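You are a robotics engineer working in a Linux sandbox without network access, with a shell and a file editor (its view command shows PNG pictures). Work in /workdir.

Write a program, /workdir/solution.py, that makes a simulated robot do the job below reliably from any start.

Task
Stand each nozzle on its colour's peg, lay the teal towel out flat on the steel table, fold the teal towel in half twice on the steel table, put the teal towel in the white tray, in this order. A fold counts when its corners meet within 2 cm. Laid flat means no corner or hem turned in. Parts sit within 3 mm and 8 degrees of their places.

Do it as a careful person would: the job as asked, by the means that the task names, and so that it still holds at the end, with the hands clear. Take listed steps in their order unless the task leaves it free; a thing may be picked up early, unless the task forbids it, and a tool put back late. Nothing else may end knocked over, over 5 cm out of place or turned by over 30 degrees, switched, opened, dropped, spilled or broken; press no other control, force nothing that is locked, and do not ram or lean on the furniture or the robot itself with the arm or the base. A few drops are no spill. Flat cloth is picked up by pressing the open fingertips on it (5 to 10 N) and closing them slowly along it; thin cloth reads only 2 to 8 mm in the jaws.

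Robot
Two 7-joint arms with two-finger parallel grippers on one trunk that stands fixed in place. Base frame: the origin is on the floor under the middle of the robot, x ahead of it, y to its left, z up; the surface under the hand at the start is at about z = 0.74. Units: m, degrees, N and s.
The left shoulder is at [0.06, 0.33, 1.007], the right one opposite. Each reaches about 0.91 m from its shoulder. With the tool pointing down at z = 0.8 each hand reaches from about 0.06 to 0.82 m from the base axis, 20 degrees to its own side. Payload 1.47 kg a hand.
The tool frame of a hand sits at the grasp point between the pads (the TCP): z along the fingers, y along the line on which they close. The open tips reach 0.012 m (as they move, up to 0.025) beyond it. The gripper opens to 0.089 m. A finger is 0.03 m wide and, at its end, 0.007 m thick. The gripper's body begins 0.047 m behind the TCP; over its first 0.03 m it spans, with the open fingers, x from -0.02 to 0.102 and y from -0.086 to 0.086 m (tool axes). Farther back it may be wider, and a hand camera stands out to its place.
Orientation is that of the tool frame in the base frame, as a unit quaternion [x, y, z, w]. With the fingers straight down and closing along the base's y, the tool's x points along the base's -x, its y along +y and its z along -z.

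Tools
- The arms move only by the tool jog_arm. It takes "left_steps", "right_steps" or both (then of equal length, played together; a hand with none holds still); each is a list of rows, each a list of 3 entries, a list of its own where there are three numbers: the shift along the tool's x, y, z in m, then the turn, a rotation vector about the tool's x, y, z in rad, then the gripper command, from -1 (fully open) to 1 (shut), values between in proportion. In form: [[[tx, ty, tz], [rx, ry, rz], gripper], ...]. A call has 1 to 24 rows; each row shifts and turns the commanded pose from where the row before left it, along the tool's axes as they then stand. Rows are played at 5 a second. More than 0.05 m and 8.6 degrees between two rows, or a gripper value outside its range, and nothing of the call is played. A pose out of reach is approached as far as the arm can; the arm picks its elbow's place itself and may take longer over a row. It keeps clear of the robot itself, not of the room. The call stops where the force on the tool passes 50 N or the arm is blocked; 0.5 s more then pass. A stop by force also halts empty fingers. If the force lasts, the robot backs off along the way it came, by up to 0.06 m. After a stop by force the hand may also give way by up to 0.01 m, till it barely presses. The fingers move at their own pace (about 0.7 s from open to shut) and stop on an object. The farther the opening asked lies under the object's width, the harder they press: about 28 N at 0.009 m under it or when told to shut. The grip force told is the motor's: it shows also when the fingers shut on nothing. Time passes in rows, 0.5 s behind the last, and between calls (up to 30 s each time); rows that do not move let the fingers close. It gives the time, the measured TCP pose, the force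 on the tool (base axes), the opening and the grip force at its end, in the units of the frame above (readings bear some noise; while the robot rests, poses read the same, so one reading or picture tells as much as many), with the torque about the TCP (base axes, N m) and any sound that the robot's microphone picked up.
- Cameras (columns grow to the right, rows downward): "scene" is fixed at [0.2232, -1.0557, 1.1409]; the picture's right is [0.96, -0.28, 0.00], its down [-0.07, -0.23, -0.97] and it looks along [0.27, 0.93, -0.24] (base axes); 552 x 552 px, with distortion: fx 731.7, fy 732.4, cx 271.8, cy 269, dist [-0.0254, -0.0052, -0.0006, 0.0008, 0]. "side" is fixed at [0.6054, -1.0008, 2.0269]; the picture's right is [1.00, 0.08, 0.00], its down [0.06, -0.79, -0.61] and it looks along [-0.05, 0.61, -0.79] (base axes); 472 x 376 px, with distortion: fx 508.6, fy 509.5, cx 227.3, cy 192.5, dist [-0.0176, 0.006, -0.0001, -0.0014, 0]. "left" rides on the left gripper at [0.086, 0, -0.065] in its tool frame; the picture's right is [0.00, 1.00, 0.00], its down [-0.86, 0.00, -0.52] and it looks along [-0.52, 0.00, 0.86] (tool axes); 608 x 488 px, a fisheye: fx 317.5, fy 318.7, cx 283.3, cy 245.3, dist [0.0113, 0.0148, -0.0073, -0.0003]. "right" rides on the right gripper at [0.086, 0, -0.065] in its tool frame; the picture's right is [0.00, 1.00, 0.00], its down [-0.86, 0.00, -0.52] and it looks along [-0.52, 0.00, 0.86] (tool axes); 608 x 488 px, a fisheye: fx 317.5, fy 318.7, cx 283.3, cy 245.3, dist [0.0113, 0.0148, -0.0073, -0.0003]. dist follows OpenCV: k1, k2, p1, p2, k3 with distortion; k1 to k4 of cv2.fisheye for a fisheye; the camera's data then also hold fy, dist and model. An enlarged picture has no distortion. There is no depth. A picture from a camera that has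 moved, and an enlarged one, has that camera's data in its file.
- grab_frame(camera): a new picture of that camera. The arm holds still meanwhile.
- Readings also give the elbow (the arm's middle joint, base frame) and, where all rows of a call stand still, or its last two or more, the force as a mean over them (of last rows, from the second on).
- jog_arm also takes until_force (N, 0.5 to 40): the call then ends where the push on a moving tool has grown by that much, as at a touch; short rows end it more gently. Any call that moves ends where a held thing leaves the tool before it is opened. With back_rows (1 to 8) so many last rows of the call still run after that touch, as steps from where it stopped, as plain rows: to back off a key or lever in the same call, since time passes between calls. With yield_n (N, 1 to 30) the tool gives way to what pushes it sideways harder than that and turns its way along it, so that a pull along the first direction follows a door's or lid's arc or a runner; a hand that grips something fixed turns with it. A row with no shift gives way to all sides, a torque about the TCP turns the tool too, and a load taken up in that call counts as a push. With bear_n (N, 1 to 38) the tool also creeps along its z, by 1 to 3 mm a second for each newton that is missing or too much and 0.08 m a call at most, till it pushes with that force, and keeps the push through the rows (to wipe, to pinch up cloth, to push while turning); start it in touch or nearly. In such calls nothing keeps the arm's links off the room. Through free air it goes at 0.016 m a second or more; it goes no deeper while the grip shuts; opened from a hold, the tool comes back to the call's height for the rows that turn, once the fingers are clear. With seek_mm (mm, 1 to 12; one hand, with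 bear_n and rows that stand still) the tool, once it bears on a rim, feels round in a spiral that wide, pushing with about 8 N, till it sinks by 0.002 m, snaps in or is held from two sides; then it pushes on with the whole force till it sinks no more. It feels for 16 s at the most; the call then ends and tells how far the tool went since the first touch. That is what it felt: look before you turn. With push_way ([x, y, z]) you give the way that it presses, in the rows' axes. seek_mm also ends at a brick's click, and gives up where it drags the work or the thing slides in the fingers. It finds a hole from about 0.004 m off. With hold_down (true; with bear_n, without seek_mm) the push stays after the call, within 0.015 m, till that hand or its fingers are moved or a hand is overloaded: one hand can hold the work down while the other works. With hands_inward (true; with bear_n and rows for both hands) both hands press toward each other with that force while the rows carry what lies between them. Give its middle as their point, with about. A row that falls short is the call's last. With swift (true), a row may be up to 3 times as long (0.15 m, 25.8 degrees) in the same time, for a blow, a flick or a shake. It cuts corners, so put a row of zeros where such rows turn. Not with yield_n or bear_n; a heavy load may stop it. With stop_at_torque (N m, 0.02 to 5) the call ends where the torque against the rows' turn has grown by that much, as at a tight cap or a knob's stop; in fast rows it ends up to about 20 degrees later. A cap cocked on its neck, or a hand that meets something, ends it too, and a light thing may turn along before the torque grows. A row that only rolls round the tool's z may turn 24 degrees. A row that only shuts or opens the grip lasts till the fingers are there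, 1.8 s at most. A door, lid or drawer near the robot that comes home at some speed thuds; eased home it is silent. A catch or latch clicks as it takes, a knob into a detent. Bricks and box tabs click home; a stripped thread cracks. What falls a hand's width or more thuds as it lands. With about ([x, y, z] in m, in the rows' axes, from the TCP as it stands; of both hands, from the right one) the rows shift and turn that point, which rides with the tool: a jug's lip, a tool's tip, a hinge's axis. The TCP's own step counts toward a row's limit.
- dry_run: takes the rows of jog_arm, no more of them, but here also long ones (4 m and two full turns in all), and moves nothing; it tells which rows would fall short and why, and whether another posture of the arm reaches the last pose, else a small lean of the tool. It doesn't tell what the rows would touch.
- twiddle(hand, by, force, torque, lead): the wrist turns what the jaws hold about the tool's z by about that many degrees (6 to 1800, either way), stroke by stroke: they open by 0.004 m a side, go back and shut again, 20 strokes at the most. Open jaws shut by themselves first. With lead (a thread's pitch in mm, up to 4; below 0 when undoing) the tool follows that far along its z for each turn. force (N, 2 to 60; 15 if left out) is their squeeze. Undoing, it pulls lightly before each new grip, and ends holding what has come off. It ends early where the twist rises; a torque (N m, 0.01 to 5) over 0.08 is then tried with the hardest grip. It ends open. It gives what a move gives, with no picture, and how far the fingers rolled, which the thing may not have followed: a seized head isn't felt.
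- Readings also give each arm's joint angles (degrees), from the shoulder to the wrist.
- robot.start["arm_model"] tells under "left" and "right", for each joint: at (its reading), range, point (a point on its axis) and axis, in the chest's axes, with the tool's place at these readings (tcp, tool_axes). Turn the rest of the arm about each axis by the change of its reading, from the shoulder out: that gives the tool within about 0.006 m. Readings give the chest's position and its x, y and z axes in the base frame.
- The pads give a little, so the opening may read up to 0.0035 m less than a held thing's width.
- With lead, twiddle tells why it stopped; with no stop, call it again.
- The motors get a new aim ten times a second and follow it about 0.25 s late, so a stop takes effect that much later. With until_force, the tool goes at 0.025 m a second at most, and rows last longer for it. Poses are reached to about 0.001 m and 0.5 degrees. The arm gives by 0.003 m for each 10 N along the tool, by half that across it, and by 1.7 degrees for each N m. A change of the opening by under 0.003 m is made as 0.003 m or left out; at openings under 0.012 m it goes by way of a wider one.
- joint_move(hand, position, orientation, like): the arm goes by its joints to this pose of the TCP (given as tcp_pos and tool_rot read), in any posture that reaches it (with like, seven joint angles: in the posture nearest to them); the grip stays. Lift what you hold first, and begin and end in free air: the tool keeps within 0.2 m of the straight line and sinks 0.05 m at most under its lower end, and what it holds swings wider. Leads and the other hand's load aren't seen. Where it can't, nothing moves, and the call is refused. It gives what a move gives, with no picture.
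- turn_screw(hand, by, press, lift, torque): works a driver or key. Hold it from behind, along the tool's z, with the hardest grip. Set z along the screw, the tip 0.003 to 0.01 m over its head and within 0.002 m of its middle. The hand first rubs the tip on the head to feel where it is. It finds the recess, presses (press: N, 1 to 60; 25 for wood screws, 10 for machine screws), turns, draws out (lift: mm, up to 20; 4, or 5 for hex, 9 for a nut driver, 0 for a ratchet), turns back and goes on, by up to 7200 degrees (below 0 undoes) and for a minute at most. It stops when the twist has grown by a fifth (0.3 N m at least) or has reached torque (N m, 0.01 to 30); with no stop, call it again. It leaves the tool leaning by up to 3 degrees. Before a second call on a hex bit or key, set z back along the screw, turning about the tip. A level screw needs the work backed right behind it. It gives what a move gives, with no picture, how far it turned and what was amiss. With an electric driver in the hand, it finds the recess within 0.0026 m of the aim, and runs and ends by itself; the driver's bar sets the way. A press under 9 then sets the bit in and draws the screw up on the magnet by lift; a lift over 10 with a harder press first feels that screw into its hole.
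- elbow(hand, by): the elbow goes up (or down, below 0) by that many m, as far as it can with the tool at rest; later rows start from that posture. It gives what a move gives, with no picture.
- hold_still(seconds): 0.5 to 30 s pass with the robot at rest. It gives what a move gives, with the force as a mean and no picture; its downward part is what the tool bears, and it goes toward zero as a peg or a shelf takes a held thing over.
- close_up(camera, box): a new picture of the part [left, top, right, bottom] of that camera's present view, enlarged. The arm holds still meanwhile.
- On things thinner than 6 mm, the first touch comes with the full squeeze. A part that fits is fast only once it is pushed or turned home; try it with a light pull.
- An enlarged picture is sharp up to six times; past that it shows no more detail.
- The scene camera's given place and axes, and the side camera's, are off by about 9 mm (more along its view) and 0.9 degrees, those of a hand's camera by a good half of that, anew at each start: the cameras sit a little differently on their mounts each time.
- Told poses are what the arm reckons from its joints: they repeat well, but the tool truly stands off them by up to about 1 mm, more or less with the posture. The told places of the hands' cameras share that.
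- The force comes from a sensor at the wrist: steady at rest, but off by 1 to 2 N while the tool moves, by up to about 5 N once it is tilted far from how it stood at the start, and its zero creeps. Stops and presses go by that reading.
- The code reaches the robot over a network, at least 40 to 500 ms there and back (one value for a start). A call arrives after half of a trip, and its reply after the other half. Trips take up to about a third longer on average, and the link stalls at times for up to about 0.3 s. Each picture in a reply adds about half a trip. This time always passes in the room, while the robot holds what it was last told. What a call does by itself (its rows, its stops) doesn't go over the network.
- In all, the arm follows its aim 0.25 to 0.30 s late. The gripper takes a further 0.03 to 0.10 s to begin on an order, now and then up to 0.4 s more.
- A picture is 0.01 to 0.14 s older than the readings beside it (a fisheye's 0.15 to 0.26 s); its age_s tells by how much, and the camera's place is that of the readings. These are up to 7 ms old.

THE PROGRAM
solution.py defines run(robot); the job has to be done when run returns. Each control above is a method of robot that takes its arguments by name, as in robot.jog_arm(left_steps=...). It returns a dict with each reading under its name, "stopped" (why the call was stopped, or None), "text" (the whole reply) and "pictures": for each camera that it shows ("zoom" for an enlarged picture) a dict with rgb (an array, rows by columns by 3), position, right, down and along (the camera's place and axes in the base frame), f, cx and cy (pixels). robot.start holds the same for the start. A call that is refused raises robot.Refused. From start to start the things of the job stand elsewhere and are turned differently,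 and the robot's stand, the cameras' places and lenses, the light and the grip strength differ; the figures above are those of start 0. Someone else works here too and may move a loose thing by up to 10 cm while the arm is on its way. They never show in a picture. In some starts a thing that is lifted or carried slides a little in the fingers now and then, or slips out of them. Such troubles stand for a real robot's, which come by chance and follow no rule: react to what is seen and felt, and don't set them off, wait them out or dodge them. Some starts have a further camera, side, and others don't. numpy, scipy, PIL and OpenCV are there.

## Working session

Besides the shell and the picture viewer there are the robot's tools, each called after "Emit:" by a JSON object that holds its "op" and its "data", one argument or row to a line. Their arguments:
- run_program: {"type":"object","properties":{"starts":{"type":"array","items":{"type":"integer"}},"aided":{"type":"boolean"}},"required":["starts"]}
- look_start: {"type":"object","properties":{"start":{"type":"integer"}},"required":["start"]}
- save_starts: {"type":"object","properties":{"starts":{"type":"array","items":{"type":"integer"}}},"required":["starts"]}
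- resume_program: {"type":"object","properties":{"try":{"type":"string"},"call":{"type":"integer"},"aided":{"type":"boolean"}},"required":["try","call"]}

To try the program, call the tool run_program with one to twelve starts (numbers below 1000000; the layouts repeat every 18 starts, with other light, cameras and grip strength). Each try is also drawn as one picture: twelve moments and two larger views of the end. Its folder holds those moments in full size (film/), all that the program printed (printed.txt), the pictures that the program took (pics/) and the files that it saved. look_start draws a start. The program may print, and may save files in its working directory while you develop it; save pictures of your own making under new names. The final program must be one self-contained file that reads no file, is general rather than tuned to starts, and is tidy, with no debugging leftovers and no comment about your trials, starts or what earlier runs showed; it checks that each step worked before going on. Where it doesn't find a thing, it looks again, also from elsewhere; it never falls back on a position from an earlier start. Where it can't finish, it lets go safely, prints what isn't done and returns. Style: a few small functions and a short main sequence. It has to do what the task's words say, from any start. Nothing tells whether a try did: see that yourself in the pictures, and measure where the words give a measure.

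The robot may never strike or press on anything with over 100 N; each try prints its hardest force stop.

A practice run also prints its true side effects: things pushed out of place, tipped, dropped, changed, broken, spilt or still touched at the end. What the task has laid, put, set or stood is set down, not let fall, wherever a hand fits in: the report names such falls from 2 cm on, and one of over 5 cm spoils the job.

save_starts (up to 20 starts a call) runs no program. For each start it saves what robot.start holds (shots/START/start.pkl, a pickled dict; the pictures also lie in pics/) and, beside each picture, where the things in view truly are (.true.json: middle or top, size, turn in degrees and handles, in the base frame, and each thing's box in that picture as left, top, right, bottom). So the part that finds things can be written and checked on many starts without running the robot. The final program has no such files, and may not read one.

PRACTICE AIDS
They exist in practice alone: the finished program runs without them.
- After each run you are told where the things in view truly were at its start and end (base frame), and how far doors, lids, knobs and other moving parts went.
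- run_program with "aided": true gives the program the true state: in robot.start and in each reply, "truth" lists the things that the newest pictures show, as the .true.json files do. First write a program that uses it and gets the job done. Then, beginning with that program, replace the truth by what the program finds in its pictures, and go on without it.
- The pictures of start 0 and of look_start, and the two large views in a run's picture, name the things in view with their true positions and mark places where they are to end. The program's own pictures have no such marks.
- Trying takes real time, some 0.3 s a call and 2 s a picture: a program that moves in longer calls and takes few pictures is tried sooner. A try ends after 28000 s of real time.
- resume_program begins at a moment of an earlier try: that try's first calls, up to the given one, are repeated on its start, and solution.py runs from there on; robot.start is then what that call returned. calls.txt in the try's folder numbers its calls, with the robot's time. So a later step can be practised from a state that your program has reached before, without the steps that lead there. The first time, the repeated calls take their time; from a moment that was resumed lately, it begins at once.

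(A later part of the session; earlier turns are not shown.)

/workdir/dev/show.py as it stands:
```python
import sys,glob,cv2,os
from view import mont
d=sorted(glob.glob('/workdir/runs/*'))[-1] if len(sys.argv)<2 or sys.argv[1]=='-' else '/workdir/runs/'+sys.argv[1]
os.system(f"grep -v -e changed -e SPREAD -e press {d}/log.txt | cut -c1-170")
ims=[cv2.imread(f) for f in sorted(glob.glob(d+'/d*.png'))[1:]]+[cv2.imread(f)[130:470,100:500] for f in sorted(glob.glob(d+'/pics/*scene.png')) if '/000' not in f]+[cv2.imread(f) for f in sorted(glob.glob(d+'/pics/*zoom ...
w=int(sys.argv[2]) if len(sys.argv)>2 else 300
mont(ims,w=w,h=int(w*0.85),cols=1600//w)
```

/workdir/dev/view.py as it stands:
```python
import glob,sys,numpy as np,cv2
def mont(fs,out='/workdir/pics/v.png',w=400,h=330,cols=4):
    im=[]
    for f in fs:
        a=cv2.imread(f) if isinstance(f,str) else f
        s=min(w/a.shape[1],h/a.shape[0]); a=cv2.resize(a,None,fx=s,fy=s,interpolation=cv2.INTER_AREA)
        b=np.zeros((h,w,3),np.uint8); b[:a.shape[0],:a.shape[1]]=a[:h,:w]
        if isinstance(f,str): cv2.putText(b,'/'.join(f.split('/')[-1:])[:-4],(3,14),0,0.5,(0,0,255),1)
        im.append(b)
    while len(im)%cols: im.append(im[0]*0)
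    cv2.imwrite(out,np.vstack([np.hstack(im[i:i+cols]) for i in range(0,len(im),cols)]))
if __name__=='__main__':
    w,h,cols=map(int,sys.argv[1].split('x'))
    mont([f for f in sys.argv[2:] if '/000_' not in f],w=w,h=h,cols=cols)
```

```bash
cd /workdir/dev; python3 show.py - 320 | grep -v " pl " | cut -c1-200
```

```text
[3 558s] FLAT sides 208 234 | 380 396 | 458 434 z[5, 12, 1, 1] open 0.89 err 16^1 44^12 1^1 2^5 | size [0.396,0.25] fill 0.94 blunt [11,2,21,3] flaws [8,6,47,8]
[3 558s]    corners [[0.424,-0.262,0.745],[0.631,-0.248,0.752],[0.659,0.131,0.741],[0.425,0.134,0.741]]
[9 575s]   closed [[0.0043,[-0.9,0.0,9.3]],[0.0055,[0.9,-0.8,8.5]]]
[10 576s]   lifted [0.0023,0.0023]
[14 582s] taut 0.367 [-0.4,-1.8,0.0] [-0.3,0.5,0.3] 0.0023 0.0023
[28 598s] FLAT sides 180 208 | 387 384 | 440 423 z[18, 13, 1, 5] open 0.87 err 33^5 38^18 2^1 27^13 | size [0.397,0.243] fill 0.959 blunt [7,4,12,18] flaws [40,36,42,17,9
[28 598s]    corners [[0.681,-0.248,0.758],[0.501,-0.26,0.753],[0.443,0.122,0.741],[0.651,0.135,0.745]]
[28 598s] strokes {left:[[0.6364,0.1203],[0.9826,0.1859],0.085] right:[[0.6639,-0.2365],[0.9998,0.0182],0.085]}
[40 618s] FLAT sides 262 249 | 381 381 | 475 441 z[4, 13, 1, 21] open 0.98 err 24^21 3^4 6^1 20^13 | size [0.393,0.276] fill 0.972 blunt [18,7,4,16] flaws [39,9,28,6]
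[40 618s]    corners [[0.766,-0.235,0.744],[0.504,-0.236,0.753],[0.479,0.144,0.741],[0.727,0.144,0.761]]
[40 618s] strokes {left:[[0.4955,0.1326],[-0.9992,-0.0397],0.0415] right:[[0.5185,-0.2206],[-0.9314,-0.364],0.0613]}
[52 632s] FLAT sides 266 250 | 392 379 | 475 451 z[4, 14, 1, 21] open 0.99 err 25^21 5^4 7^1 13^14 | size [0.394,0.277] fill 0.97 blunt [19,9,6,11] flaws [18,9,19,11]
[52 632s]    corners [[0.757,-0.239,0.744],[0.491,-0.25,0.754],[0.472,0.141,0.741],[0.721,0.138,0.761]]
[52 632s] strokes {left:[[0.706,0.123],[0.9624,0.2718],0.073] right:[[0.7542,-0.2232],[0.1757,-0.9844],0.0256]}
[64 651s] FLAT sides 267 263 | 390 389 | 474 467 z[4, 14, 1, 13] open 0.99 err 7^13 5^4 6^1 11^14 | size [0.393,0.277] fill 0.973 blunt [5,8,5,9] flaws [11,7,7,6]
[64 651s]    corners [[0.759,-0.238,0.744],[0.492,-0.246,0.754],[0.477,0.143,0.741],[0.74,0.15,0.753]]
```

View /workdir/pics/v.png

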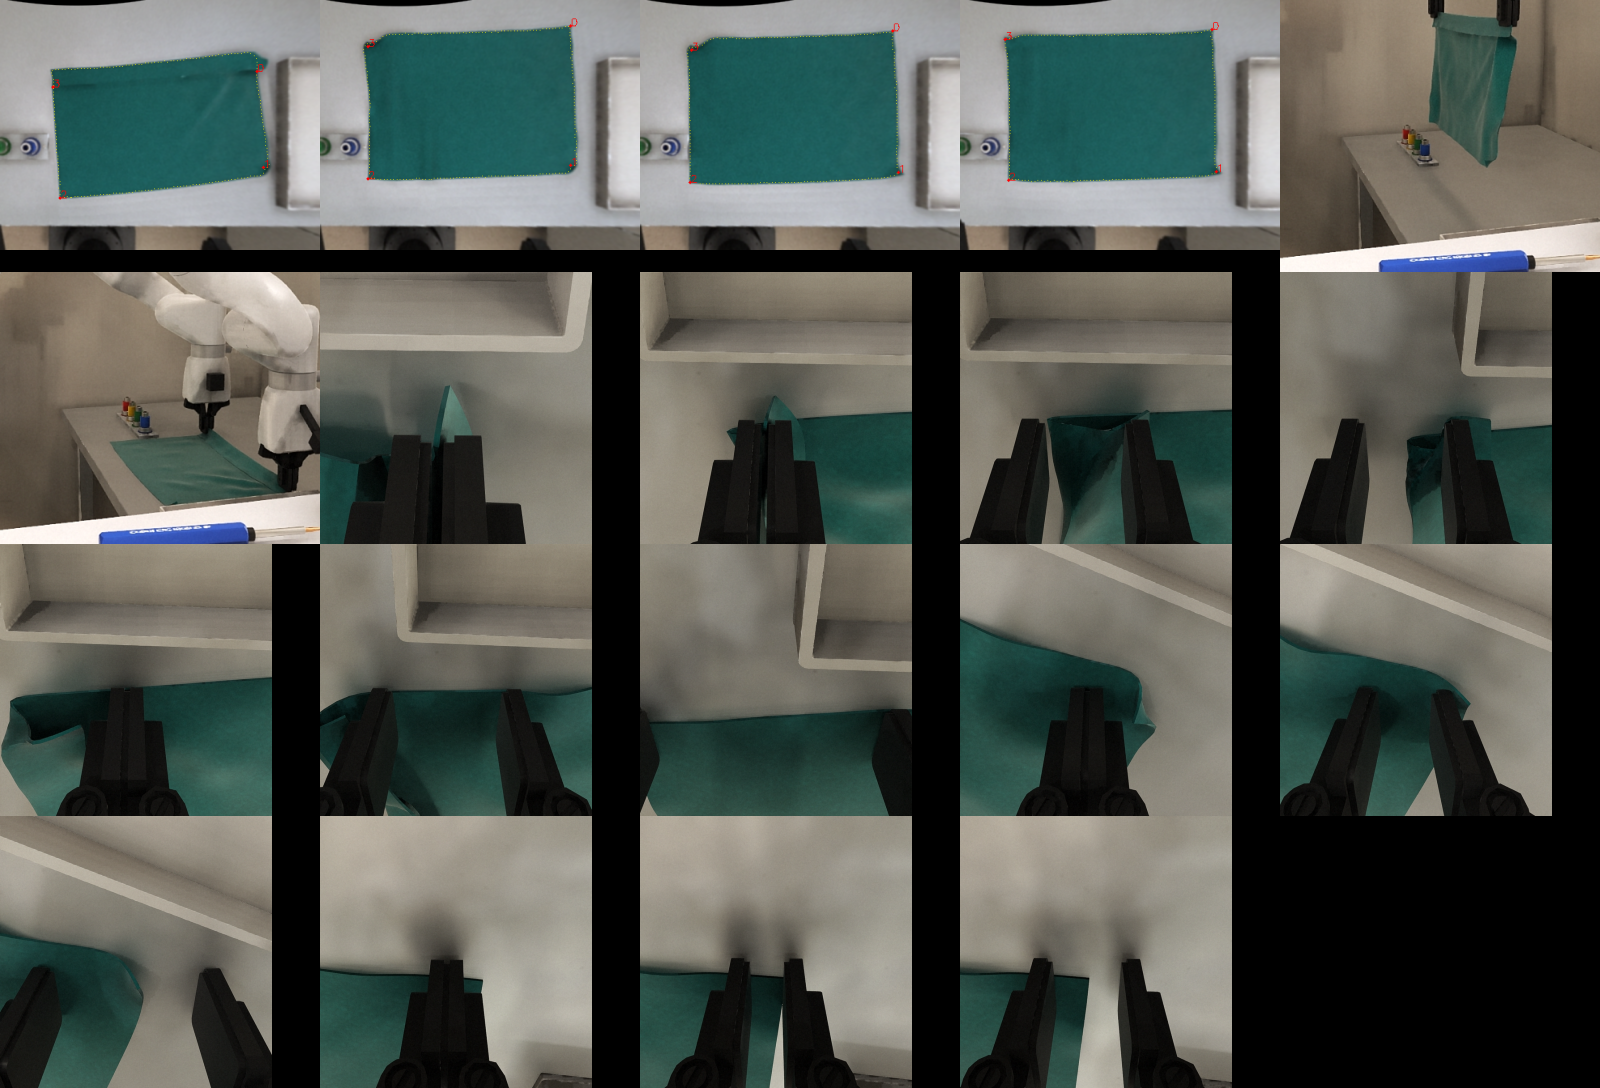

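```bash
cd /workdir/dev; wc -l *.py; cat p0_head.py p1_view.py p2_rig.py
```

```text
    77 base0.py
    84 base1.py
    13 build.py
    15 cache.py
    35 cam0.py
    11 crop.py
    96 dbg.py
    18 e1.py
    45 e10.py
    87 e11.py
    10 e12.py
    28 e13.py
     8 e14.py
     7 e15.py
    10 e16.py
    27 e2.py
    12 e3.py
     9 e4.py
    12 e5.py
     6 e6.py
    34 e7.py
    76 e8.py
    26 e9.py
    55 fake.py
    15 off.py
    57 p0_head.py
    73 p1_view.py
   185 p2_rig.py
   106 p3_survey.py
   198 p4_nozzles.py
   125 p5_see.py
   163 p6_cloth.py
   171 p7_spread.py
   100 p8_fold.py
    37 p9_main.py
    14 r0.py
    24 rs.py
     8 sh2.py
     7 show.py
    18 sm.py
  1438 sol.py
    13 t1.py
    17 t10.py
    14 t11.py
    29 t12.py
    29 t13.py
    25 t2.py
    28 t3.py
    19 t4.py
    19 t5.py
    14 t6.py
    28 t7.py
    21 t8.py
    13 t9.py
     5 tr.py
    14 view.py
    99 x0.py
  3927 total
"""Nozzles onto their pegs, then the towel: spread, folded twice and put in the tray.

Lengths are in m and angles in degrees, in the robot's base frame.
"""
import itertools
import time
from collections import namedtuple

import cv2
import numpy as np
from scipy import ndimage
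from scipy.optimize import least_squares
from scipy.spatial.transform import Rotation

HANDS = ("left", "right")
SIDE = {"left": 1, "right": -1}
SHOULDER = {hand: np.array([0.06, 0.33 * SIDE[hand], 1.007]) for hand in HANDS}
TABLE = 0.74                    # height of the table top
OPEN = 0.089                    # widest opening of a gripper
TIPS = 0.025                    # nearly shut fingertips reach this far beyond the TCP
WALL_GAP = 0.015                # at least this much lies between the table's left edge and the wall
OTHER = {"left": "right", "right": "left"}
HOME = {hand: np.array([0.46, 0.26 * SIDE[hand], 1.02, 180 * SIDE[hand], 0, 0, OPEN]) for hand in HANDS}

HUES = {"red": (2, 14), "yellow": (42, 12), "green": (127, 25), "blue": (225, 18), "teal": (179, 24)}
COLOURS = ("red", "yellow", "green", "blue")
DISC_Z, DISC_RADIUS, PEG_HEIGHT = TABLE + 0.010, 0.017, 0.030
BODY_RADIUS, BODY_LENGTH, BODY_MIDDLE = 0.011, 0.025, 0.0215    # a nozzle's coloured part
LENGTH, WIDTH = 0.385, 0.27     # the towel
TRAY = np.array([0.266, 0.236])  # the middle line of the tray's rim
RIM_Z = TABLE + 0.024


class Unfinished(Exception):
    """A step cannot be completed."""


def unit(vector):
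    return np.asarray(vector, float) / (np.linalg.norm(vector, axis=-1, keepdims=True) + 1e-12)


def heading(degrees):
    return np.stack([np.cos(np.radians(degrees)), np.sin(np.radians(degrees))], -1)


def bearing(vector):
    return np.degrees(np.arctan2(vector[..., 1], vector[..., 0]))


def wrapped(degrees, period=360):
    return (degrees + period / 2) % period - period / 2


def distance(a, b):
    return np.linalg.norm(np.asarray(a) - b, axis=-1)


# ---------------------------------------------------------------- pictures

class View:
    """A hand camera's picture; `fix` (shift, turn, in the camera's axes) corrects its told pose."""

    def __init__(self, picture, fix):
        self.picture = picture
        told = np.array([picture["right"], picture["down"], picture["along"]])
        self.axes = Rotation.from_rotvec(fix[3:]).as_matrix() @ told
        self.origin = picture["position"] + fix[:3] @ told
        self.focal = np.array([picture["f"], picture.get("fy", picture["f"])])
        self.centre = np.array([picture["cx"], picture["cy"]])
        self.fisheye = picture["dist"] if picture.get("model") == "fisheye" else None
        self._balanced = None

    def bend(self, angle):
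        if self.fisheye is None:
            return np.tan(angle)
        return angle * np.polyval([*self.fisheye[::-1], 1], angle ** 2)

    def project(self, points):
        local = (np.asarray(points) - self.origin) @ self.axes.T
        angle = np.arctan2(np.linalg.norm(local[..., :2], axis=-1, keepdims=True), local[..., 2:])
        return unit(local[..., :2]) * self.bend(np.minimum(angle, 1.45)) * self.focal + self.centre

    def rays(self, pixels):
        flat = (np.asarray(pixels, float) - self.centre) / self.focal
        angles = np.linspace(0, 1.45, 1500)
        angle = np.interp(np.linalg.norm(flat, axis=-1, keepdims=True), self.bend(angles), angles)
        return np.concatenate([unit(flat) * np.sin(angle), np.cos(angle)], -1) @ self.axes

    def on_plane(self, pixels, z):
        rays = self.rays(pixels)
        return (self.origin + rays * (z - self.origin[2]) / np.minimum(rays[..., 2:], -0.01))[..., :2]

    def sample(self, image, points, z):
        """What `image` shows at these (x, y) places on the level z."""
        pixels = self.project(np.concatenate([points, np.full_like(points[..., :1], z)], -1)).astype(np.float32)
        return cv2.remap(image, pixels[..., 0], pixels[..., 1], cv2.INTER_LINEAR)

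    @property
    def balanced(self):
        """The picture with the grey of the room scaled to (1, 1, 1)."""
        if self._balanced is None:
            image = cv2.GaussianBlur(self.picture["rgb"].astype(np.float32), (0, 0), 0.7)
            pixels = image.reshape(-1, 3)[::7]
            value = pixels.max(1)
            grey = (value > np.percentile(value, 60)) & (pixels.min(1) > 0.7 * value)
            self._balanced = image / (np.median(pixels[grey], 0) if grey.any() else value.mean()).astype(np.float32)
        return self._balanced

    def mask(self, colour):
        hue, saturation, value = cv2.split(cv2.cvtColor(self.balanced, cv2.COLOR_RGB2HSV))
        middle, spread = HUES[colour]
        near = np.abs((hue - middle + 180) % 360 - 180) < spread
        vivid = saturation > (0.42 if colour in ("red", "yellow") else 0.28)
        return (near & vivid & (saturation * value > 0.07)).astype(np.uint8)

    def blobs(self, colour, z, least, without=()):
        """Patches of a colour as (place on the level z, outline in pixels), leaving out some convex solids."""
        found, mask = [], self.mask(colour)
        for solid in without:
            cv2.fillConvexPoly(mask, cv2.convexHull(self.project(solid).round().astype(np.int32)), 0)
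        for outline in cv2.findContours(mask, cv2.RETR_EXTERNAL, cv2.CHAIN_APPROX_NONE)[0]:
            if cv2.contourArea(outline) < 12:
                continue
            pixels = outline[:, 0].astype(float)
            moments = cv2.moments(cv2.convexHull((self.on_plane(pixels, z) * 1000).astype(np.float32)))
            if least < moments["m00"] * 1e-6 < 3e-3:
                found.append((np.array([moments["m10"], moments["m01"]]) / moments["m00"] / 1000, pixels))
        return found


# ---------------------------------------------------------------- arms

def attitude(yaw, lean):
    """Fingers down, turned by `yaw` (0: camera toward the robot), the tips swung by `lean` (x, y)."""
    return (Rotation.from_rotvec([lean[1], -lean[0], 0], degrees=True)
            * Rotation.from_euler("z", yaw, degrees=True) * Rotation.from_quat([0, 1, 0, 0]))


def reaching_lean(hand, point):
    """The least outward lean of the fingers with which the arm reaches a point with some bend to spare."""
    offset = np.asarray(point) - SHOULDER[hand]
    for tilt in range(0, 46):
        cos, sin = heading(tilt)
        if np.hypot(np.hypot(*offset[:2]) - 0.25 * sin - 0.076 * cos, offset[2] + 0.25 * cos - 0.076 * sin) < 0.625:
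            break
    return tilt * unit(offset[:2])


class Arm:
    """An arm's kinematics, to foresee what it reaches and where its elbow goes."""

    def __init__(self, model, chest):
        self.at, self.range = np.array(model["at"]), np.array(model["range"])
        self.axes, self.points = np.array(model["axis"]), np.array(model["point"]) + chest
        self.tcp, self.tool = np.array(model["tcp"]) + chest, np.array(model["tool_axes"]).T

    def chain(self, joints):
        """The joints' points and axes, the TCP and the tool's axes at these joint angles."""
        turns = Rotation.from_rotvec(self.axes * (joints - self.at)[:, None], degrees=True).as_matrix()
        turn, shift, points, axes = np.eye(3), np.zeros(3), [], []
        for point, axis, own in zip(self.points, self.axes, turns):
            points.append(turn @ point + shift)
            axes.append(turn @ axis)
            shift, turn = shift + turn @ (point - own @ point), turn @ own
        return np.array(points), np.array(axes), turn @ self.tcp + shift, turn @ self.tool

    def settle(self, joints, pose, swivel=0.0):
        """The least change of the joints that reaches a pose, after `swivel` degrees of self-motion."""
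        goal = attitude(pose[3], pose[4:6]).as_matrix()
        for step in range(3):
            points, axes, tcp, tool = self.chain(joints)
            jacobian = np.c_[np.cross(axes, tcp - points), axes].T
            error = np.r_[pose[:3] - tcp, Rotation.from_matrix(goal @ tool.T).as_rotvec()]
            joints = joints + np.degrees(np.linalg.lstsq(jacobian, error, rcond=1e-3)[0])
            if swivel and not step:
                free = np.linalg.svd(jacobian)[2][-1]
                joints = joints + swivel * free * np.sign(free[0] - free[2])
        return joints

    def sweep(self, joints, track):
        """How far to the left the elbow's housing gets along a track; inf if a joint nears its limit."""
        widest = -np.inf
        for pose in track:
            joints = self.settle(joints, pose)
            points, axes = self.chain(joints)[:2]
            widest = max(widest, points[3, 1] + 0.13 * max(axes[3, 1], 0.45))
            if np.any(np.abs(joints - self.range.mean(1)) > np.ptp(self.range, axis=1) / 2 - 2):
                return np.inf
        return widest


class Rig:
    """Both arms, driven by absolute poses [x, y, z, yaw, lean x, lean y, opening]."""

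    def __init__(self, robot):
        self.robot = robot
        self.reading = dict(robot.start)
        self.fix = {hand: np.zeros(6) for hand in HANDS}
        self.left_arm = Arm(robot.start["arm_model"]["left"], robot.start["chest position"])
        self.wall = 0.49                    # until it is seen: as near as leaves room for the arm
        self.aim = {}
        for hand in HANDS:
            yaw = SIDE[hand] * (self.reading[hand + "_joint angles"][6] + 170)
            gap = 0 if self.reading[hand + "_grasp_force"] > 5 else self.width(hand)
            self.aim[hand] = np.array([0, 0, 0, yaw, 0, 0, gap])
            self.sync(hand)

    def call(self, control, **arguments):
        reply = getattr(self.robot, control)(**arguments)
        self.reading.update(reply)
        return reply

    def place(self, hand):
        return np.array(self.reading[hand + "_tcp_pos"])

    def force(self, hand):
        return np.array(self.reading[hand + "_wrist_force"])

    def width(self, hand):
        return self.reading[hand + "_grip_width"]

    def look(self, hand):
        time.sleep(0.35)                    # a picture is older than its readings: let the arm come to rest
        return View(self.call("grab_frame", camera=hand)["pictures"][hand], self.fix[hand])

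    def sync(self, hand):
        """Take the measured pose as the commanded one."""
        measured = Rotation.from_quat(self.reading[hand + "_tool_rot"])
        along = measured.apply([0, 0, 1])
        lean = unit(along[:2]) * np.degrees(np.arctan2(np.hypot(*along[:2]), -along[2]))
        last = self.aim[hand][3]
        yaw = last - (attitude(last, lean).inv() * measured).as_rotvec(degrees=True)[2]
        self.aim[hand] = np.r_[self.place(hand), yaw, lean, self.aim[hand][6]]

    def pose(self, hand, at=(), z=None, yaw=None, lean=None, gap=None):
        """The present pose with the given parts changed."""
        pose = self.aim[hand].copy()
        pose[:len(at)] = at
        for part, value in ((2, z), (3, yaw), (slice(4, 6), lean), (6, gap)):
            if value is not None:
                pose[part] = value
        return pose

    def reaching(self, hand, point, yaw=None, gap=None):
        return self.pose(hand, point, yaw=yaw, lean=reaching_lean(hand, point), gap=gap)

    def rows(self, hand, track):
        rows = []
        for a, b in zip([self.aim[hand], *track], track):
            back = attitude(a[3], a[4:6]).inv()
            rows.append([back.apply(b[:3] - a[:3]).round(6).tolist(),
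                         (back * attitude(b[3], b[4:6])).as_rotvec().round(6).tolist(),
                         float(np.clip(1 - 2 * b[6] / OPEN, -1, 1))])
        return rows

    def tuck_elbow(self, track):
        """Swivel the left elbow beforehand if the track would swing it against the wall."""
        here, now = self.aim["left"], np.array(self.reading["left_joint angles"])
        widest = self.left_arm.sweep(now, track)
        if widest < self.wall - 0.012 or distance(here[:3], np.array(track)[:, :3]).max() < 0.02:
            return
        options = [(widest, now)]
        for swivel in (-10, 10):
            joints = now
            for count in range(1, 8):
                joints = self.left_arm.settle(joints, here, swivel)
                widest = self.left_arm.sweep(joints, [here, *track])
                options.append((max(widest, self.wall - 0.05) + 0.0015 * count, joints))
                if widest < self.wall - 0.05:
                    break
        best = min(options, key=lambda option: option[0])[1]
        note("  tuck", options[0][0], min(o[0] for o in options), now, best.round())  #D
        if best is not now:
            try:
                self.call("joint_move", hand="left", position=here[:3].tolist(), like=best.tolist(),
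                          orientation=attitude(here[3], here[4:6]).as_quat().tolist())
            except self.robot.Refused:
                return
            self.sync("left")

    def play(self, tracks, **options):
        """Play one pose a row; tells whether the hands went all the way."""
        arrived = True
        for first in range(0, len(next(iter(tracks.values()))), 24):
            part = {hand: track[first:first + 24] for hand, track in tracks.items()}
            if "left" in part:
                self.tuck_elbow(part["left"])
            reply = self.call("jog_arm", **{hand + "_steps": self.rows(hand, part[hand]) for hand in part}, **options)
            for hand in part:
                self.aim[hand] = part[hand][-1].copy()
                astray = distance(self.aim[hand][:3], self.place(hand)) > (0.003 if "out of reach" in reply["text"] else 0.015)
                if astray and not reply["stopped"]: note("  MISS", hand, self.aim[hand], self.place(hand))  #D
                if reply["stopped"] or "bear_n" in options or astray:
                    self.sync(hand)
                    arrived = False
            if reply["stopped"]:
                break
        return arrived

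    def move(self, ways, step=0.045, **options):
        """Go straight from pose to pose; `ways` holds equally many poses for each hand that moves."""
        turn = 22 if options.get("swift") else 8
        tracks = {hand: [self.aim[hand]] for hand in ways}
        for poses in zip(*ways.values()):
            changes = [pose - tracks[hand][-1] for hand, pose in zip(ways, poses)]
            count = max(max(np.linalg.norm(c[:3]) / step, (abs(c[3]) + np.hypot(*c[4:6])) / turn) for c in changes)
            count = max(1, int(np.ceil(count - 1e-6)))
            for hand, pose in zip(ways, poses):
                tracks[hand] += list(np.linspace(tracks[hand][-1], pose, count + 1)[1:])
        return self.play({hand: track[1:] for hand, track in tracks.items()}, **options)

    def go(self, hand, at=(), z=None, yaw=None, lean=None, gap=None, **options):
        return self.move({hand: [self.pose(hand, at, z, yaw, lean, gap)]}, **options)
```

```bash
cd /workdir/dev; cat p3_survey.py p4_nozzles.py
```

```text
# ---------------------------------------------------------------- survey

def disc_centre(view, outline):
    points = view.on_plane(outline, DISC_Z)
    fit = least_squares(lambda p: distance(points, p[:2]) - p[2], [*points.mean(0), DISC_RADIUS],
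                        loss="cauchy", f_scale=0.0004, x_scale=0.001)
    on_circle = np.mean(np.abs(fit.fun) < 0.0012)
    return fit.x[:2] if on_circle > 0.6 and abs(fit.x[2] - DISC_RADIUS) < 0.002 else None


def find_pegs(view):
    """The four discs, one of each colour, in an evenly spaced row; None if they are not all seen."""
    discs = [[centre for _, outline in view.blobs(colour, DISC_Z, 5e-4)
              if (centre := disc_centre(view, outline)) is not None] for colour in COLOURS]
    for row in itertools.product(*discs):
        row = np.array(row)
        steps = np.diff(row[np.argsort(row[:, np.ptp(row, axis=0).argmax()])], axis=0)
        if distance(steps, steps.mean(0)).max() < 0.005 and 0.04 < np.linalg.norm(steps.mean(0)) < 0.08:
            return row
    return None


def calibrate(rig, shots, pegs):
    """Fit the hand cameras' mounting errors and the pegs' places to the discs seen in (hand, view) shots."""
    sightings = []
    for hand, view in shots:
        for index, colour in enumerate(COLOURS):
            for place, outline in view.blobs(colour, DISC_Z, 5e-4):
                if distance(place, pegs[index]) < 0.03 and (centre := disc_centre(view, outline)) is not None:
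                    sightings.append((HANDS.index(hand), view.picture, index, view.project([*centre, DISC_Z])))

    def misfit(p):
        fixes, places = p[:12].reshape(2, 6), p[12:].reshape(4, 2)
        errors = [View(picture, fixes[hand]).on_plane(pixel, DISC_Z) - places[index]
                  for hand, picture, index, pixel in sightings]
        return np.r_[np.ravel(errors) / 0.0004, (fixes / np.repeat([0.004, 0.008], 3)).ravel(),
                     (places - pegs).ravel() / 0.03]

    fit = least_squares(misfit, np.r_[np.zeros(12), pegs.ravel()], loss="soft_l1", f_scale=2, x_scale=0.001)
    rig.fix = dict(zip(HANDS, fit.x[:12].reshape(2, 6)))
    note("calib", len(sightings), [s[0] for s in sightings].count(1), "rms mm", np.sqrt(np.mean(fit.fun[:-20] ** 2)) * 0.4, "fix", fit.x[:12] * 1000, "pegs", fit.x[12:])  #D
    return fit.x[12:].reshape(4, 2)


def table_edge(view, start, outward):
    """How far from `start` the table ends in the direction `outward`: the sharpest long step into the dark."""
    reach = np.arange(0.06, 0.3, 0.002)
    along = np.linspace(-0.08, 0.08, 41)[:, None, None] * np.array([outward[1], -outward[0]])
    band = view.sample(view.balanced, start + reach[:, None] * outward + along, TABLE)
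    level = np.log(band + 0.05)
    drop = np.median((level[:, :-4] - level[:, 4:]).max(-1) * (band[:, 4:].sum(-1) > 0), 0)
    first = np.argmax(drop > min(0.18, 0.7 * drop.max()))
    return reach[2:-2][first + drop[first:first + 5].argmax()]


class Bench:
    """The fixed things: the pegs, the table's front edge and the wall along its left edge."""

    def __init__(self, pegs, view):
        self.pegs = dict(zip(COLOURS, pegs))
        self.rack = pegs.mean(0)
        self.front = self.rack[0] - table_edge(view, self.rack, np.array([-1, 0]))
        self.wall = self.rack[1] + table_edge(view, self.rack + [0, 0.06], np.array([0, 1])) + 0.06 + WALL_GAP
        self.middle = pegs[:, 1].min() - 0.06 - LENGTH / 2      # of the place where the towel is to be spread
        self.tray_moved = np.zeros(2)                           # by the robot: along y, and its turn


def turn_cameras_outward(rig):
    """The wrists start near a joint limit, where the elbows would swing wide: turn them before going anywhere."""
    ways = {}
    for hand in HANDS:
        yaw, goal = rig.aim[hand][3], 180 * SIDE[hand]
        ways[hand] = [rig.pose(hand, yaw=yaw + 0.22 * (goal - yaw)),
                      rig.pose(hand, HOME[hand][:3], yaw=yaw + 0.5 * (goal - yaw)), HOME[hand]]
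    rig.move({hand: way[:1] for hand, way in ways.items()}, swift=True)
    rig.move({hand: way[1:] for hand, way in ways.items()}, swift=True)


def survey(rig):
    """Find the pegs, and calibrate both hand cameras on them from several sides."""
    shots = [(hand, View(rig.robot.start["pictures"][hand], rig.fix[hand])) for hand in HANDS]
    turn_cameras_outward(rig)
    pegs = find_pegs(shots[0][1])
    for place in ((0.42, 0.26, 1.0), (0.55, 0.28, 0.98), (0.45, 0.12, 1.0), (0.34, 0.28, 0.98)):
        if pegs is None:
            rig.go("left", place, lean=(20, 0))
            pegs = find_pegs(rig.look("left"))
    if pegs is None:
        raise Unfinished("the pegs were not found")
    x, y = pegs.mean(0)
    for hand, at, yaw, lean in (("left", (x, y - 0.06, 0.96), 90, (0, 0)),
                                ("left", (x + 0.01, y, 0.86), 180, (5, 0)),
                                ("left", (x - 0.06, y, 0.98), 180, (12, 0))):
        rig.go(hand, at, yaw=yaw, lean=lean, swift=True)
        shots.append((hand, rig.look(hand)))
    overview = shots[-1][1].picture
    for at, yaw, lean in (((x - 0.06, y - 0.30, 0.98), -180, (20, 20)), ((x - 0.03, y - 0.26, 0.90), -260, (5, 15))):
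        rig.go("right", at, yaw=yaw, lean=lean, swift=True)
        shots.append(("right", rig.look("right")))
    rig.move({"right": [HOME["right"]]}, swift=True)
    pegs = calibrate(rig, shots, pegs)
    bench = Bench(pegs, View(overview, rig.fix["left"]))
    rig.wall = bench.wall
    return bench


# ---------------------------------------------------------------- nozzles

UP = np.array([0.0, 0.0, 1.0])
GRIP_Z = TABLE + 0.042          # TCP height at which the fingertips hold a standing nozzle's body
NOZZLE_GAP = 0.046
Sighting = namedtuple("Sighting", "place misfit outline")       # the misfit is that of a standing nozzle
# Points on a hand's outline, in its tool frame: knuckles, camera, the box opposite it, wrist.
HAND_OUTLINE = np.array([[x, y, z] for x, half, z in ((-0.02, 0.07, -0.047), (0.02, 0.07, -0.047), (0.117, 0.02, -0.06),
                                                      (-0.062, 0.03, -0.085), (-0.05, 0.05, -0.17), (0.05, 0.05, -0.17),
                                                      (-0.08, 0.08, -0.25), (0.08, 0.08, -0.25)) for y in (-half, half)])


def body_misfit(view, outline, middle, axis):
    """How far (pixels) a patch's hull lies from that of a nozzle's body, leaving out the end behind its neck."""
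    across = unit(np.cross(axis, [0.3, 0.8, 0.1]))
    ring = BODY_RADIUS * heading(np.arange(0, 360, 10)) @ [across, np.cross(axis, across)]
    ends = middle + np.outer([-0.5, 0.5], axis) * BODY_LENGTH
    rims = view.project(np.vstack([ends[0] + ring, ends[1] + ring]))
    foot, neck = view.project(ends)
    ways = heading(bearing(neck - foot) + np.linspace(70, 290, 23)).T
    return (outline @ ways).max(0) + 0.3 - (rims @ ways).max(0)


def fit_standing(view, outline, base=TABLE):
    z = base + BODY_MIDDLE
    fit = least_squares(lambda p: body_misfit(view, outline, np.r_[p, z], UP), view.on_plane(outline.mean(0), z),
                        loss="soft_l1", f_scale=0.7, diff_step=1e-4)
    scale = distance(view.origin, np.r_[fit.x, z]) / view.focal[0]
    return fit.x, np.sqrt(np.mean(fit.fun ** 2)) * scale


def rod(place, radius, low, high):
    return [(*(place + radius * way), z) for way in heading(np.arange(0, 360, 15)) for z in (low, high)]


def find_nozzle(view, bench, colour):
    """The nozzle of this colour where it is loose on the table; None if it is not seen there."""
    peg = bench.pegs[colour]
    without = rod(peg, DISC_RADIUS + 0.003, DISC_Z - 0.003, DISC_Z), rod(peg, 0.007, DISC_Z, DISC_Z + PEG_HEIGHT + 0.002)
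    seen = [Sighting(*fit_standing(view, outline), outline)
            for place, outline in view.blobs(colour, TABLE + BODY_MIDDLE, 1.2e-4, without)
            if bench.front - 0.02 < place[0] < bench.front + 0.55 and bench.middle - 0.3 < place[1] < bench.wall + 0.01]
    note("   find", colour, [s[:2] for s in seen], (truth(colour) or {}).get("centre"))  #D
    return min((one for one in seen if one.misfit < 0.004), key=lambda one: one.misfit, default=None)


def peg_is_bare(view, bench, colour):
    disc = bench.pegs[colour] + np.arange(0.002, 0.015, 0.002)[:, None, None] * heading(np.arange(0, 360, 10))
    note("   bare", colour, view.sample(view.mask(colour), disc, DISC_Z).mean())  #D
    return view.sample(view.mask(colour), disc, DISC_Z).mean() > 0.87


def plan_grasp(bench, place, others, yaws=range(60, 271, 15), tilts=(0, 8, 16, -8, -16)):
    """The hand's (room, yaw, lean) that keeps the fingers off the neighbours and the hand off the wall."""
    plans = []
    obstacles = [(other, 0.014) for other in others] + [(peg, 0.011) for peg in bench.pegs.values()]
    for yaw, tilt in itertools.product(yaws, tilts):
        lean = tilt * heading(yaw)
        room = bench.wall - place[1] - attitude(yaw, lean).apply(HAND_OUTLINE)[:, 1].max()
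        for other, radius in obstacles:
            offset = np.abs(heading(np.array([yaw, yaw + 90])) @ (other - place)) - [0.015, NOZZLE_GAP / 2 + 0.014]
            room = min(room, np.linalg.norm(np.maximum(offset, 0)) + min(offset.max(), 0) - radius)
        plans.append((min(room, 0.015) - 1e-5 * abs(yaw - 180) - 2e-4 * abs(tilt), yaw, lean))
    return max(plans, key=lambda plan: plan[0])


def has_nozzle(rig):
    return rig.aim["left"][6] < 0.015 and 0.02 < rig.width("left") < 0.031


def shut_on_nozzle(rig):
    rig.move({"left": [rig.pose("left", gap=gap) for gap in (0.032, 0.012)]})
    note("  grip", rig.aim["left"], rig.width("left"), rig.force("left"))  #D
    return has_nozzle(rig)


def lift_nozzle(rig, place, z):
    """From the pose above it: go down around a nozzle, grip it and lift it over its neighbours."""
    rig.go("left", (*place, z + 0.035))
    return (rig.go("left", z=z, until_force=6) and shut_on_nozzle(rig)
            and rig.go("left", z=z + 0.058, step=0.03) and has_nozzle(rig))


def release_nozzle(rig):
    rig.go("left", gap=max(0.034, min(rig.aim["left"][6], NOZZLE_GAP)))
    rig.go("left", z=GRIP_Z + 0.07)


def stand_up(rig, bench, place, axis, others):
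    """Take a fallen nozzle to a clear spot, grip it anew with the hand leaning, and swing it upright."""
    room, yaw, lean = plan_grasp(bench, place, others, [yaw for yaw in axis % 180 + np.array([0, 180]) if 20 < yaw < 310], [0])
    lying_z = TABLE + TIPS + 0.003
    place = place - 0.007 * heading(yaw)                 # far enough off its middle to tell the foot by its width
    rig.go("left", (*place, GRIP_Z + 0.06), yaw=yaw, lean=lean, gap=NOZZLE_GAP, swift=True)
    note("  stand up", place, axis, room)  #D
    if room < -0.006 or not lift_nozzle(rig, place, lying_z):
        return
    tilts = (56, -32) if rig.width("left") > 0.025 else (-32, 56)
    x, y = min(bench.rack[0] + np.array([-0.09, 0.09]), key=lambda x: abs(x - 0.52)), bench.wall - 0.215

    def leaning(tilt, height, gap):
        cos, sin = heading(tilt)
        return rig.pose("left", (x, y + 0.002 - TIPS * sin, TABLE + height + TIPS * cos), yaw=270, lean=(0, tilt), gap=gap)

    if not (rig.go("left", (x, y + 0.007), yaw=270) and has_nozzle(rig)):
        return
    rig.tuck_elbow([leaning(tilt, 0.03, 0) for way in ((0, tilts[0]), tilts) for tilt in np.linspace(*way, 8)])
    rig.go("left", z=lying_z + 0.01)
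    rig.go("left", z=lying_z - 0.002, until_force=3)
    rig.go("left", gap=0.036)
    rig.move({"left": [leaning(tilt, 0.002 + 0.015 * abs(heading(tilt)[1]), 0.036) for tilt in np.linspace(0, tilts[0], 8)[1:]]})
    peek("scene")  #D
    if shut_on_nozzle(rig):
        rig.move({"left": [leaning(tilt, 0.034, 0.012) for tilt in np.linspace(*tilts, 7)]})
        rig.move({"left": [leaning(tilts[1], 0.014, 0.012)]}, until_force=3)
        peek("scene")  #D
    rig.go("left", gap=0.04)


def pick_nozzle(rig, bench, colour, place, others):
    """Look again from just above, since it may have been moved or knocked over meanwhile, then grip and lift it."""
    for _ in range(4):
        _, yaw, lean = plan_grasp(bench, place, others)
        rig.go("left", (*place, GRIP_Z + 0.06), yaw=yaw, lean=lean, gap=NOZZLE_GAP, swift=True)
        seen = find_nozzle(rig.look("left"), bench, colour)
        if seen is None:
            return False
        moved, place = distance(seen.place, place), seen.place
        if moved < 0.008:
            break
    else:
        return False
    if seen.misfit > 0.0009:
        rig.go("left", (*(place - [0, 0.086]), GRIP_Z + 0.07), yaw=270, lean=(0, 0), swift=True)      # the camera over it
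        view = rig.look("left")
        if (seen := find_nozzle(view, bench, colour)) is None:
            return False
        centre, size, turn = cv2.minAreaRect((view.on_plane(seen.outline, TABLE + 0.017) * 1000).astype(np.float32))
        centre, place = np.array(centre) / 1000, seen.place
        note("  above", centre, size, turn, truth(colour))  #D
        if view.sample(view.mask(colour), centre + 0.002 * heading(np.arange(0, 360, 45))[None], TABLE + 0.017).all():
            stand_up(rig, bench, centre, turn + 90 * (size[0] < size[1]), others)
            return False
        _, yaw, lean = plan_grasp(bench, place, others)
        rig.go("left", (*place, GRIP_Z + 0.06), yaw=yaw, lean=lean, swift=True)
    return lift_nozzle(rig, place, GRIP_Z)


def seat_nozzle(rig, peg):
    """Slide the held nozzle down its peg; one that will not go on is put back where it stood."""
    seated, start = GRIP_Z + DISC_Z - TABLE, rig.aim["left"][:2]
    if not (rig.go("left", peg) and has_nozzle(rig)):
        return False
    rig.go("left", z=seated + PEG_HEIGHT + 0.008)
    rig.go("left", z=seated - 0.005, until_force=5)
    if has_nozzle(rig) and rig.place("left")[2] > seated + 0.004:
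        note("  caught", rig.place("left")[2] - seated)  #D
        rig.play({"left": [rig.pose("left")]}, bear_n=8, seek_mm=7)
    note("  seat", rig.place("left"), rig.place("left")[2] - seated, rig.force("left"), rig.width("left"))  #D
    if has_nozzle(rig) and rig.place("left")[2] > seated + 0.02:
        rig.move({"left": [rig.pose("left", z=GRIP_Z + 0.065), rig.pose("left", start, GRIP_Z + 0.065)]})
        rig.go("left", z=GRIP_Z - 0.005, until_force=3)
        return False
    return has_nozzle(rig)


def look_at_rack(rig, bench, shift=(0, 0)):
    rig.go("left", (*(bench.rack + shift - [0.06, 0]), 0.98), yaw=180, lean=(12, 0), gap=OPEN, swift=True)
    return rig.look("left")


def find_loose(rig, bench, view, colours):
    """Where these nozzles are; if none of them shows in the view, the table is searched from elsewhere."""
    for shift in (None, (0.12, -0.03), (0.08, -0.22), (-0.04, -0.12), (0.03, 0.05)):
        view = look_at_rack(rig, bench, shift) if shift else view
        if loose := {colour: seen.place for colour in colours if (seen := find_nozzle(view, bench, colour))}:
            break
    return loose


def place_nozzles(rig, bench):
    """Seat the nozzles, those with the most room first; gives the colours of the ones that are not seated."""
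    seated, tries = set(), dict.fromkeys(COLOURS, 0)
    while True:
        view = look_at_rack(rig, bench)
        bare = {colour for colour in COLOURS if peg_is_bare(view, bench, colour)}
        seated -= bare
        loose = len(seated) < len(COLOURS) and find_loose(rig, bench, view, set(COLOURS) - seated)
        if not loose or min(tries[colour] for colour in loose) >= 7:
            return sorted(bare.union(loose or ()))
        others = {colour: [place for name, place in loose.items() if name != colour] for colour in loose}
        colour = max(loose, key=lambda name: (-tries[name], plan_grasp(bench, loose[name], others[name])[0]))
        tries[colour] += 1
        if pick_nozzle(rig, bench, colour, loose[colour], others[colour]) and seat_nozzle(rig, bench.pegs[colour]):
            seated.add(colour)
        release_nozzle(rig)
```

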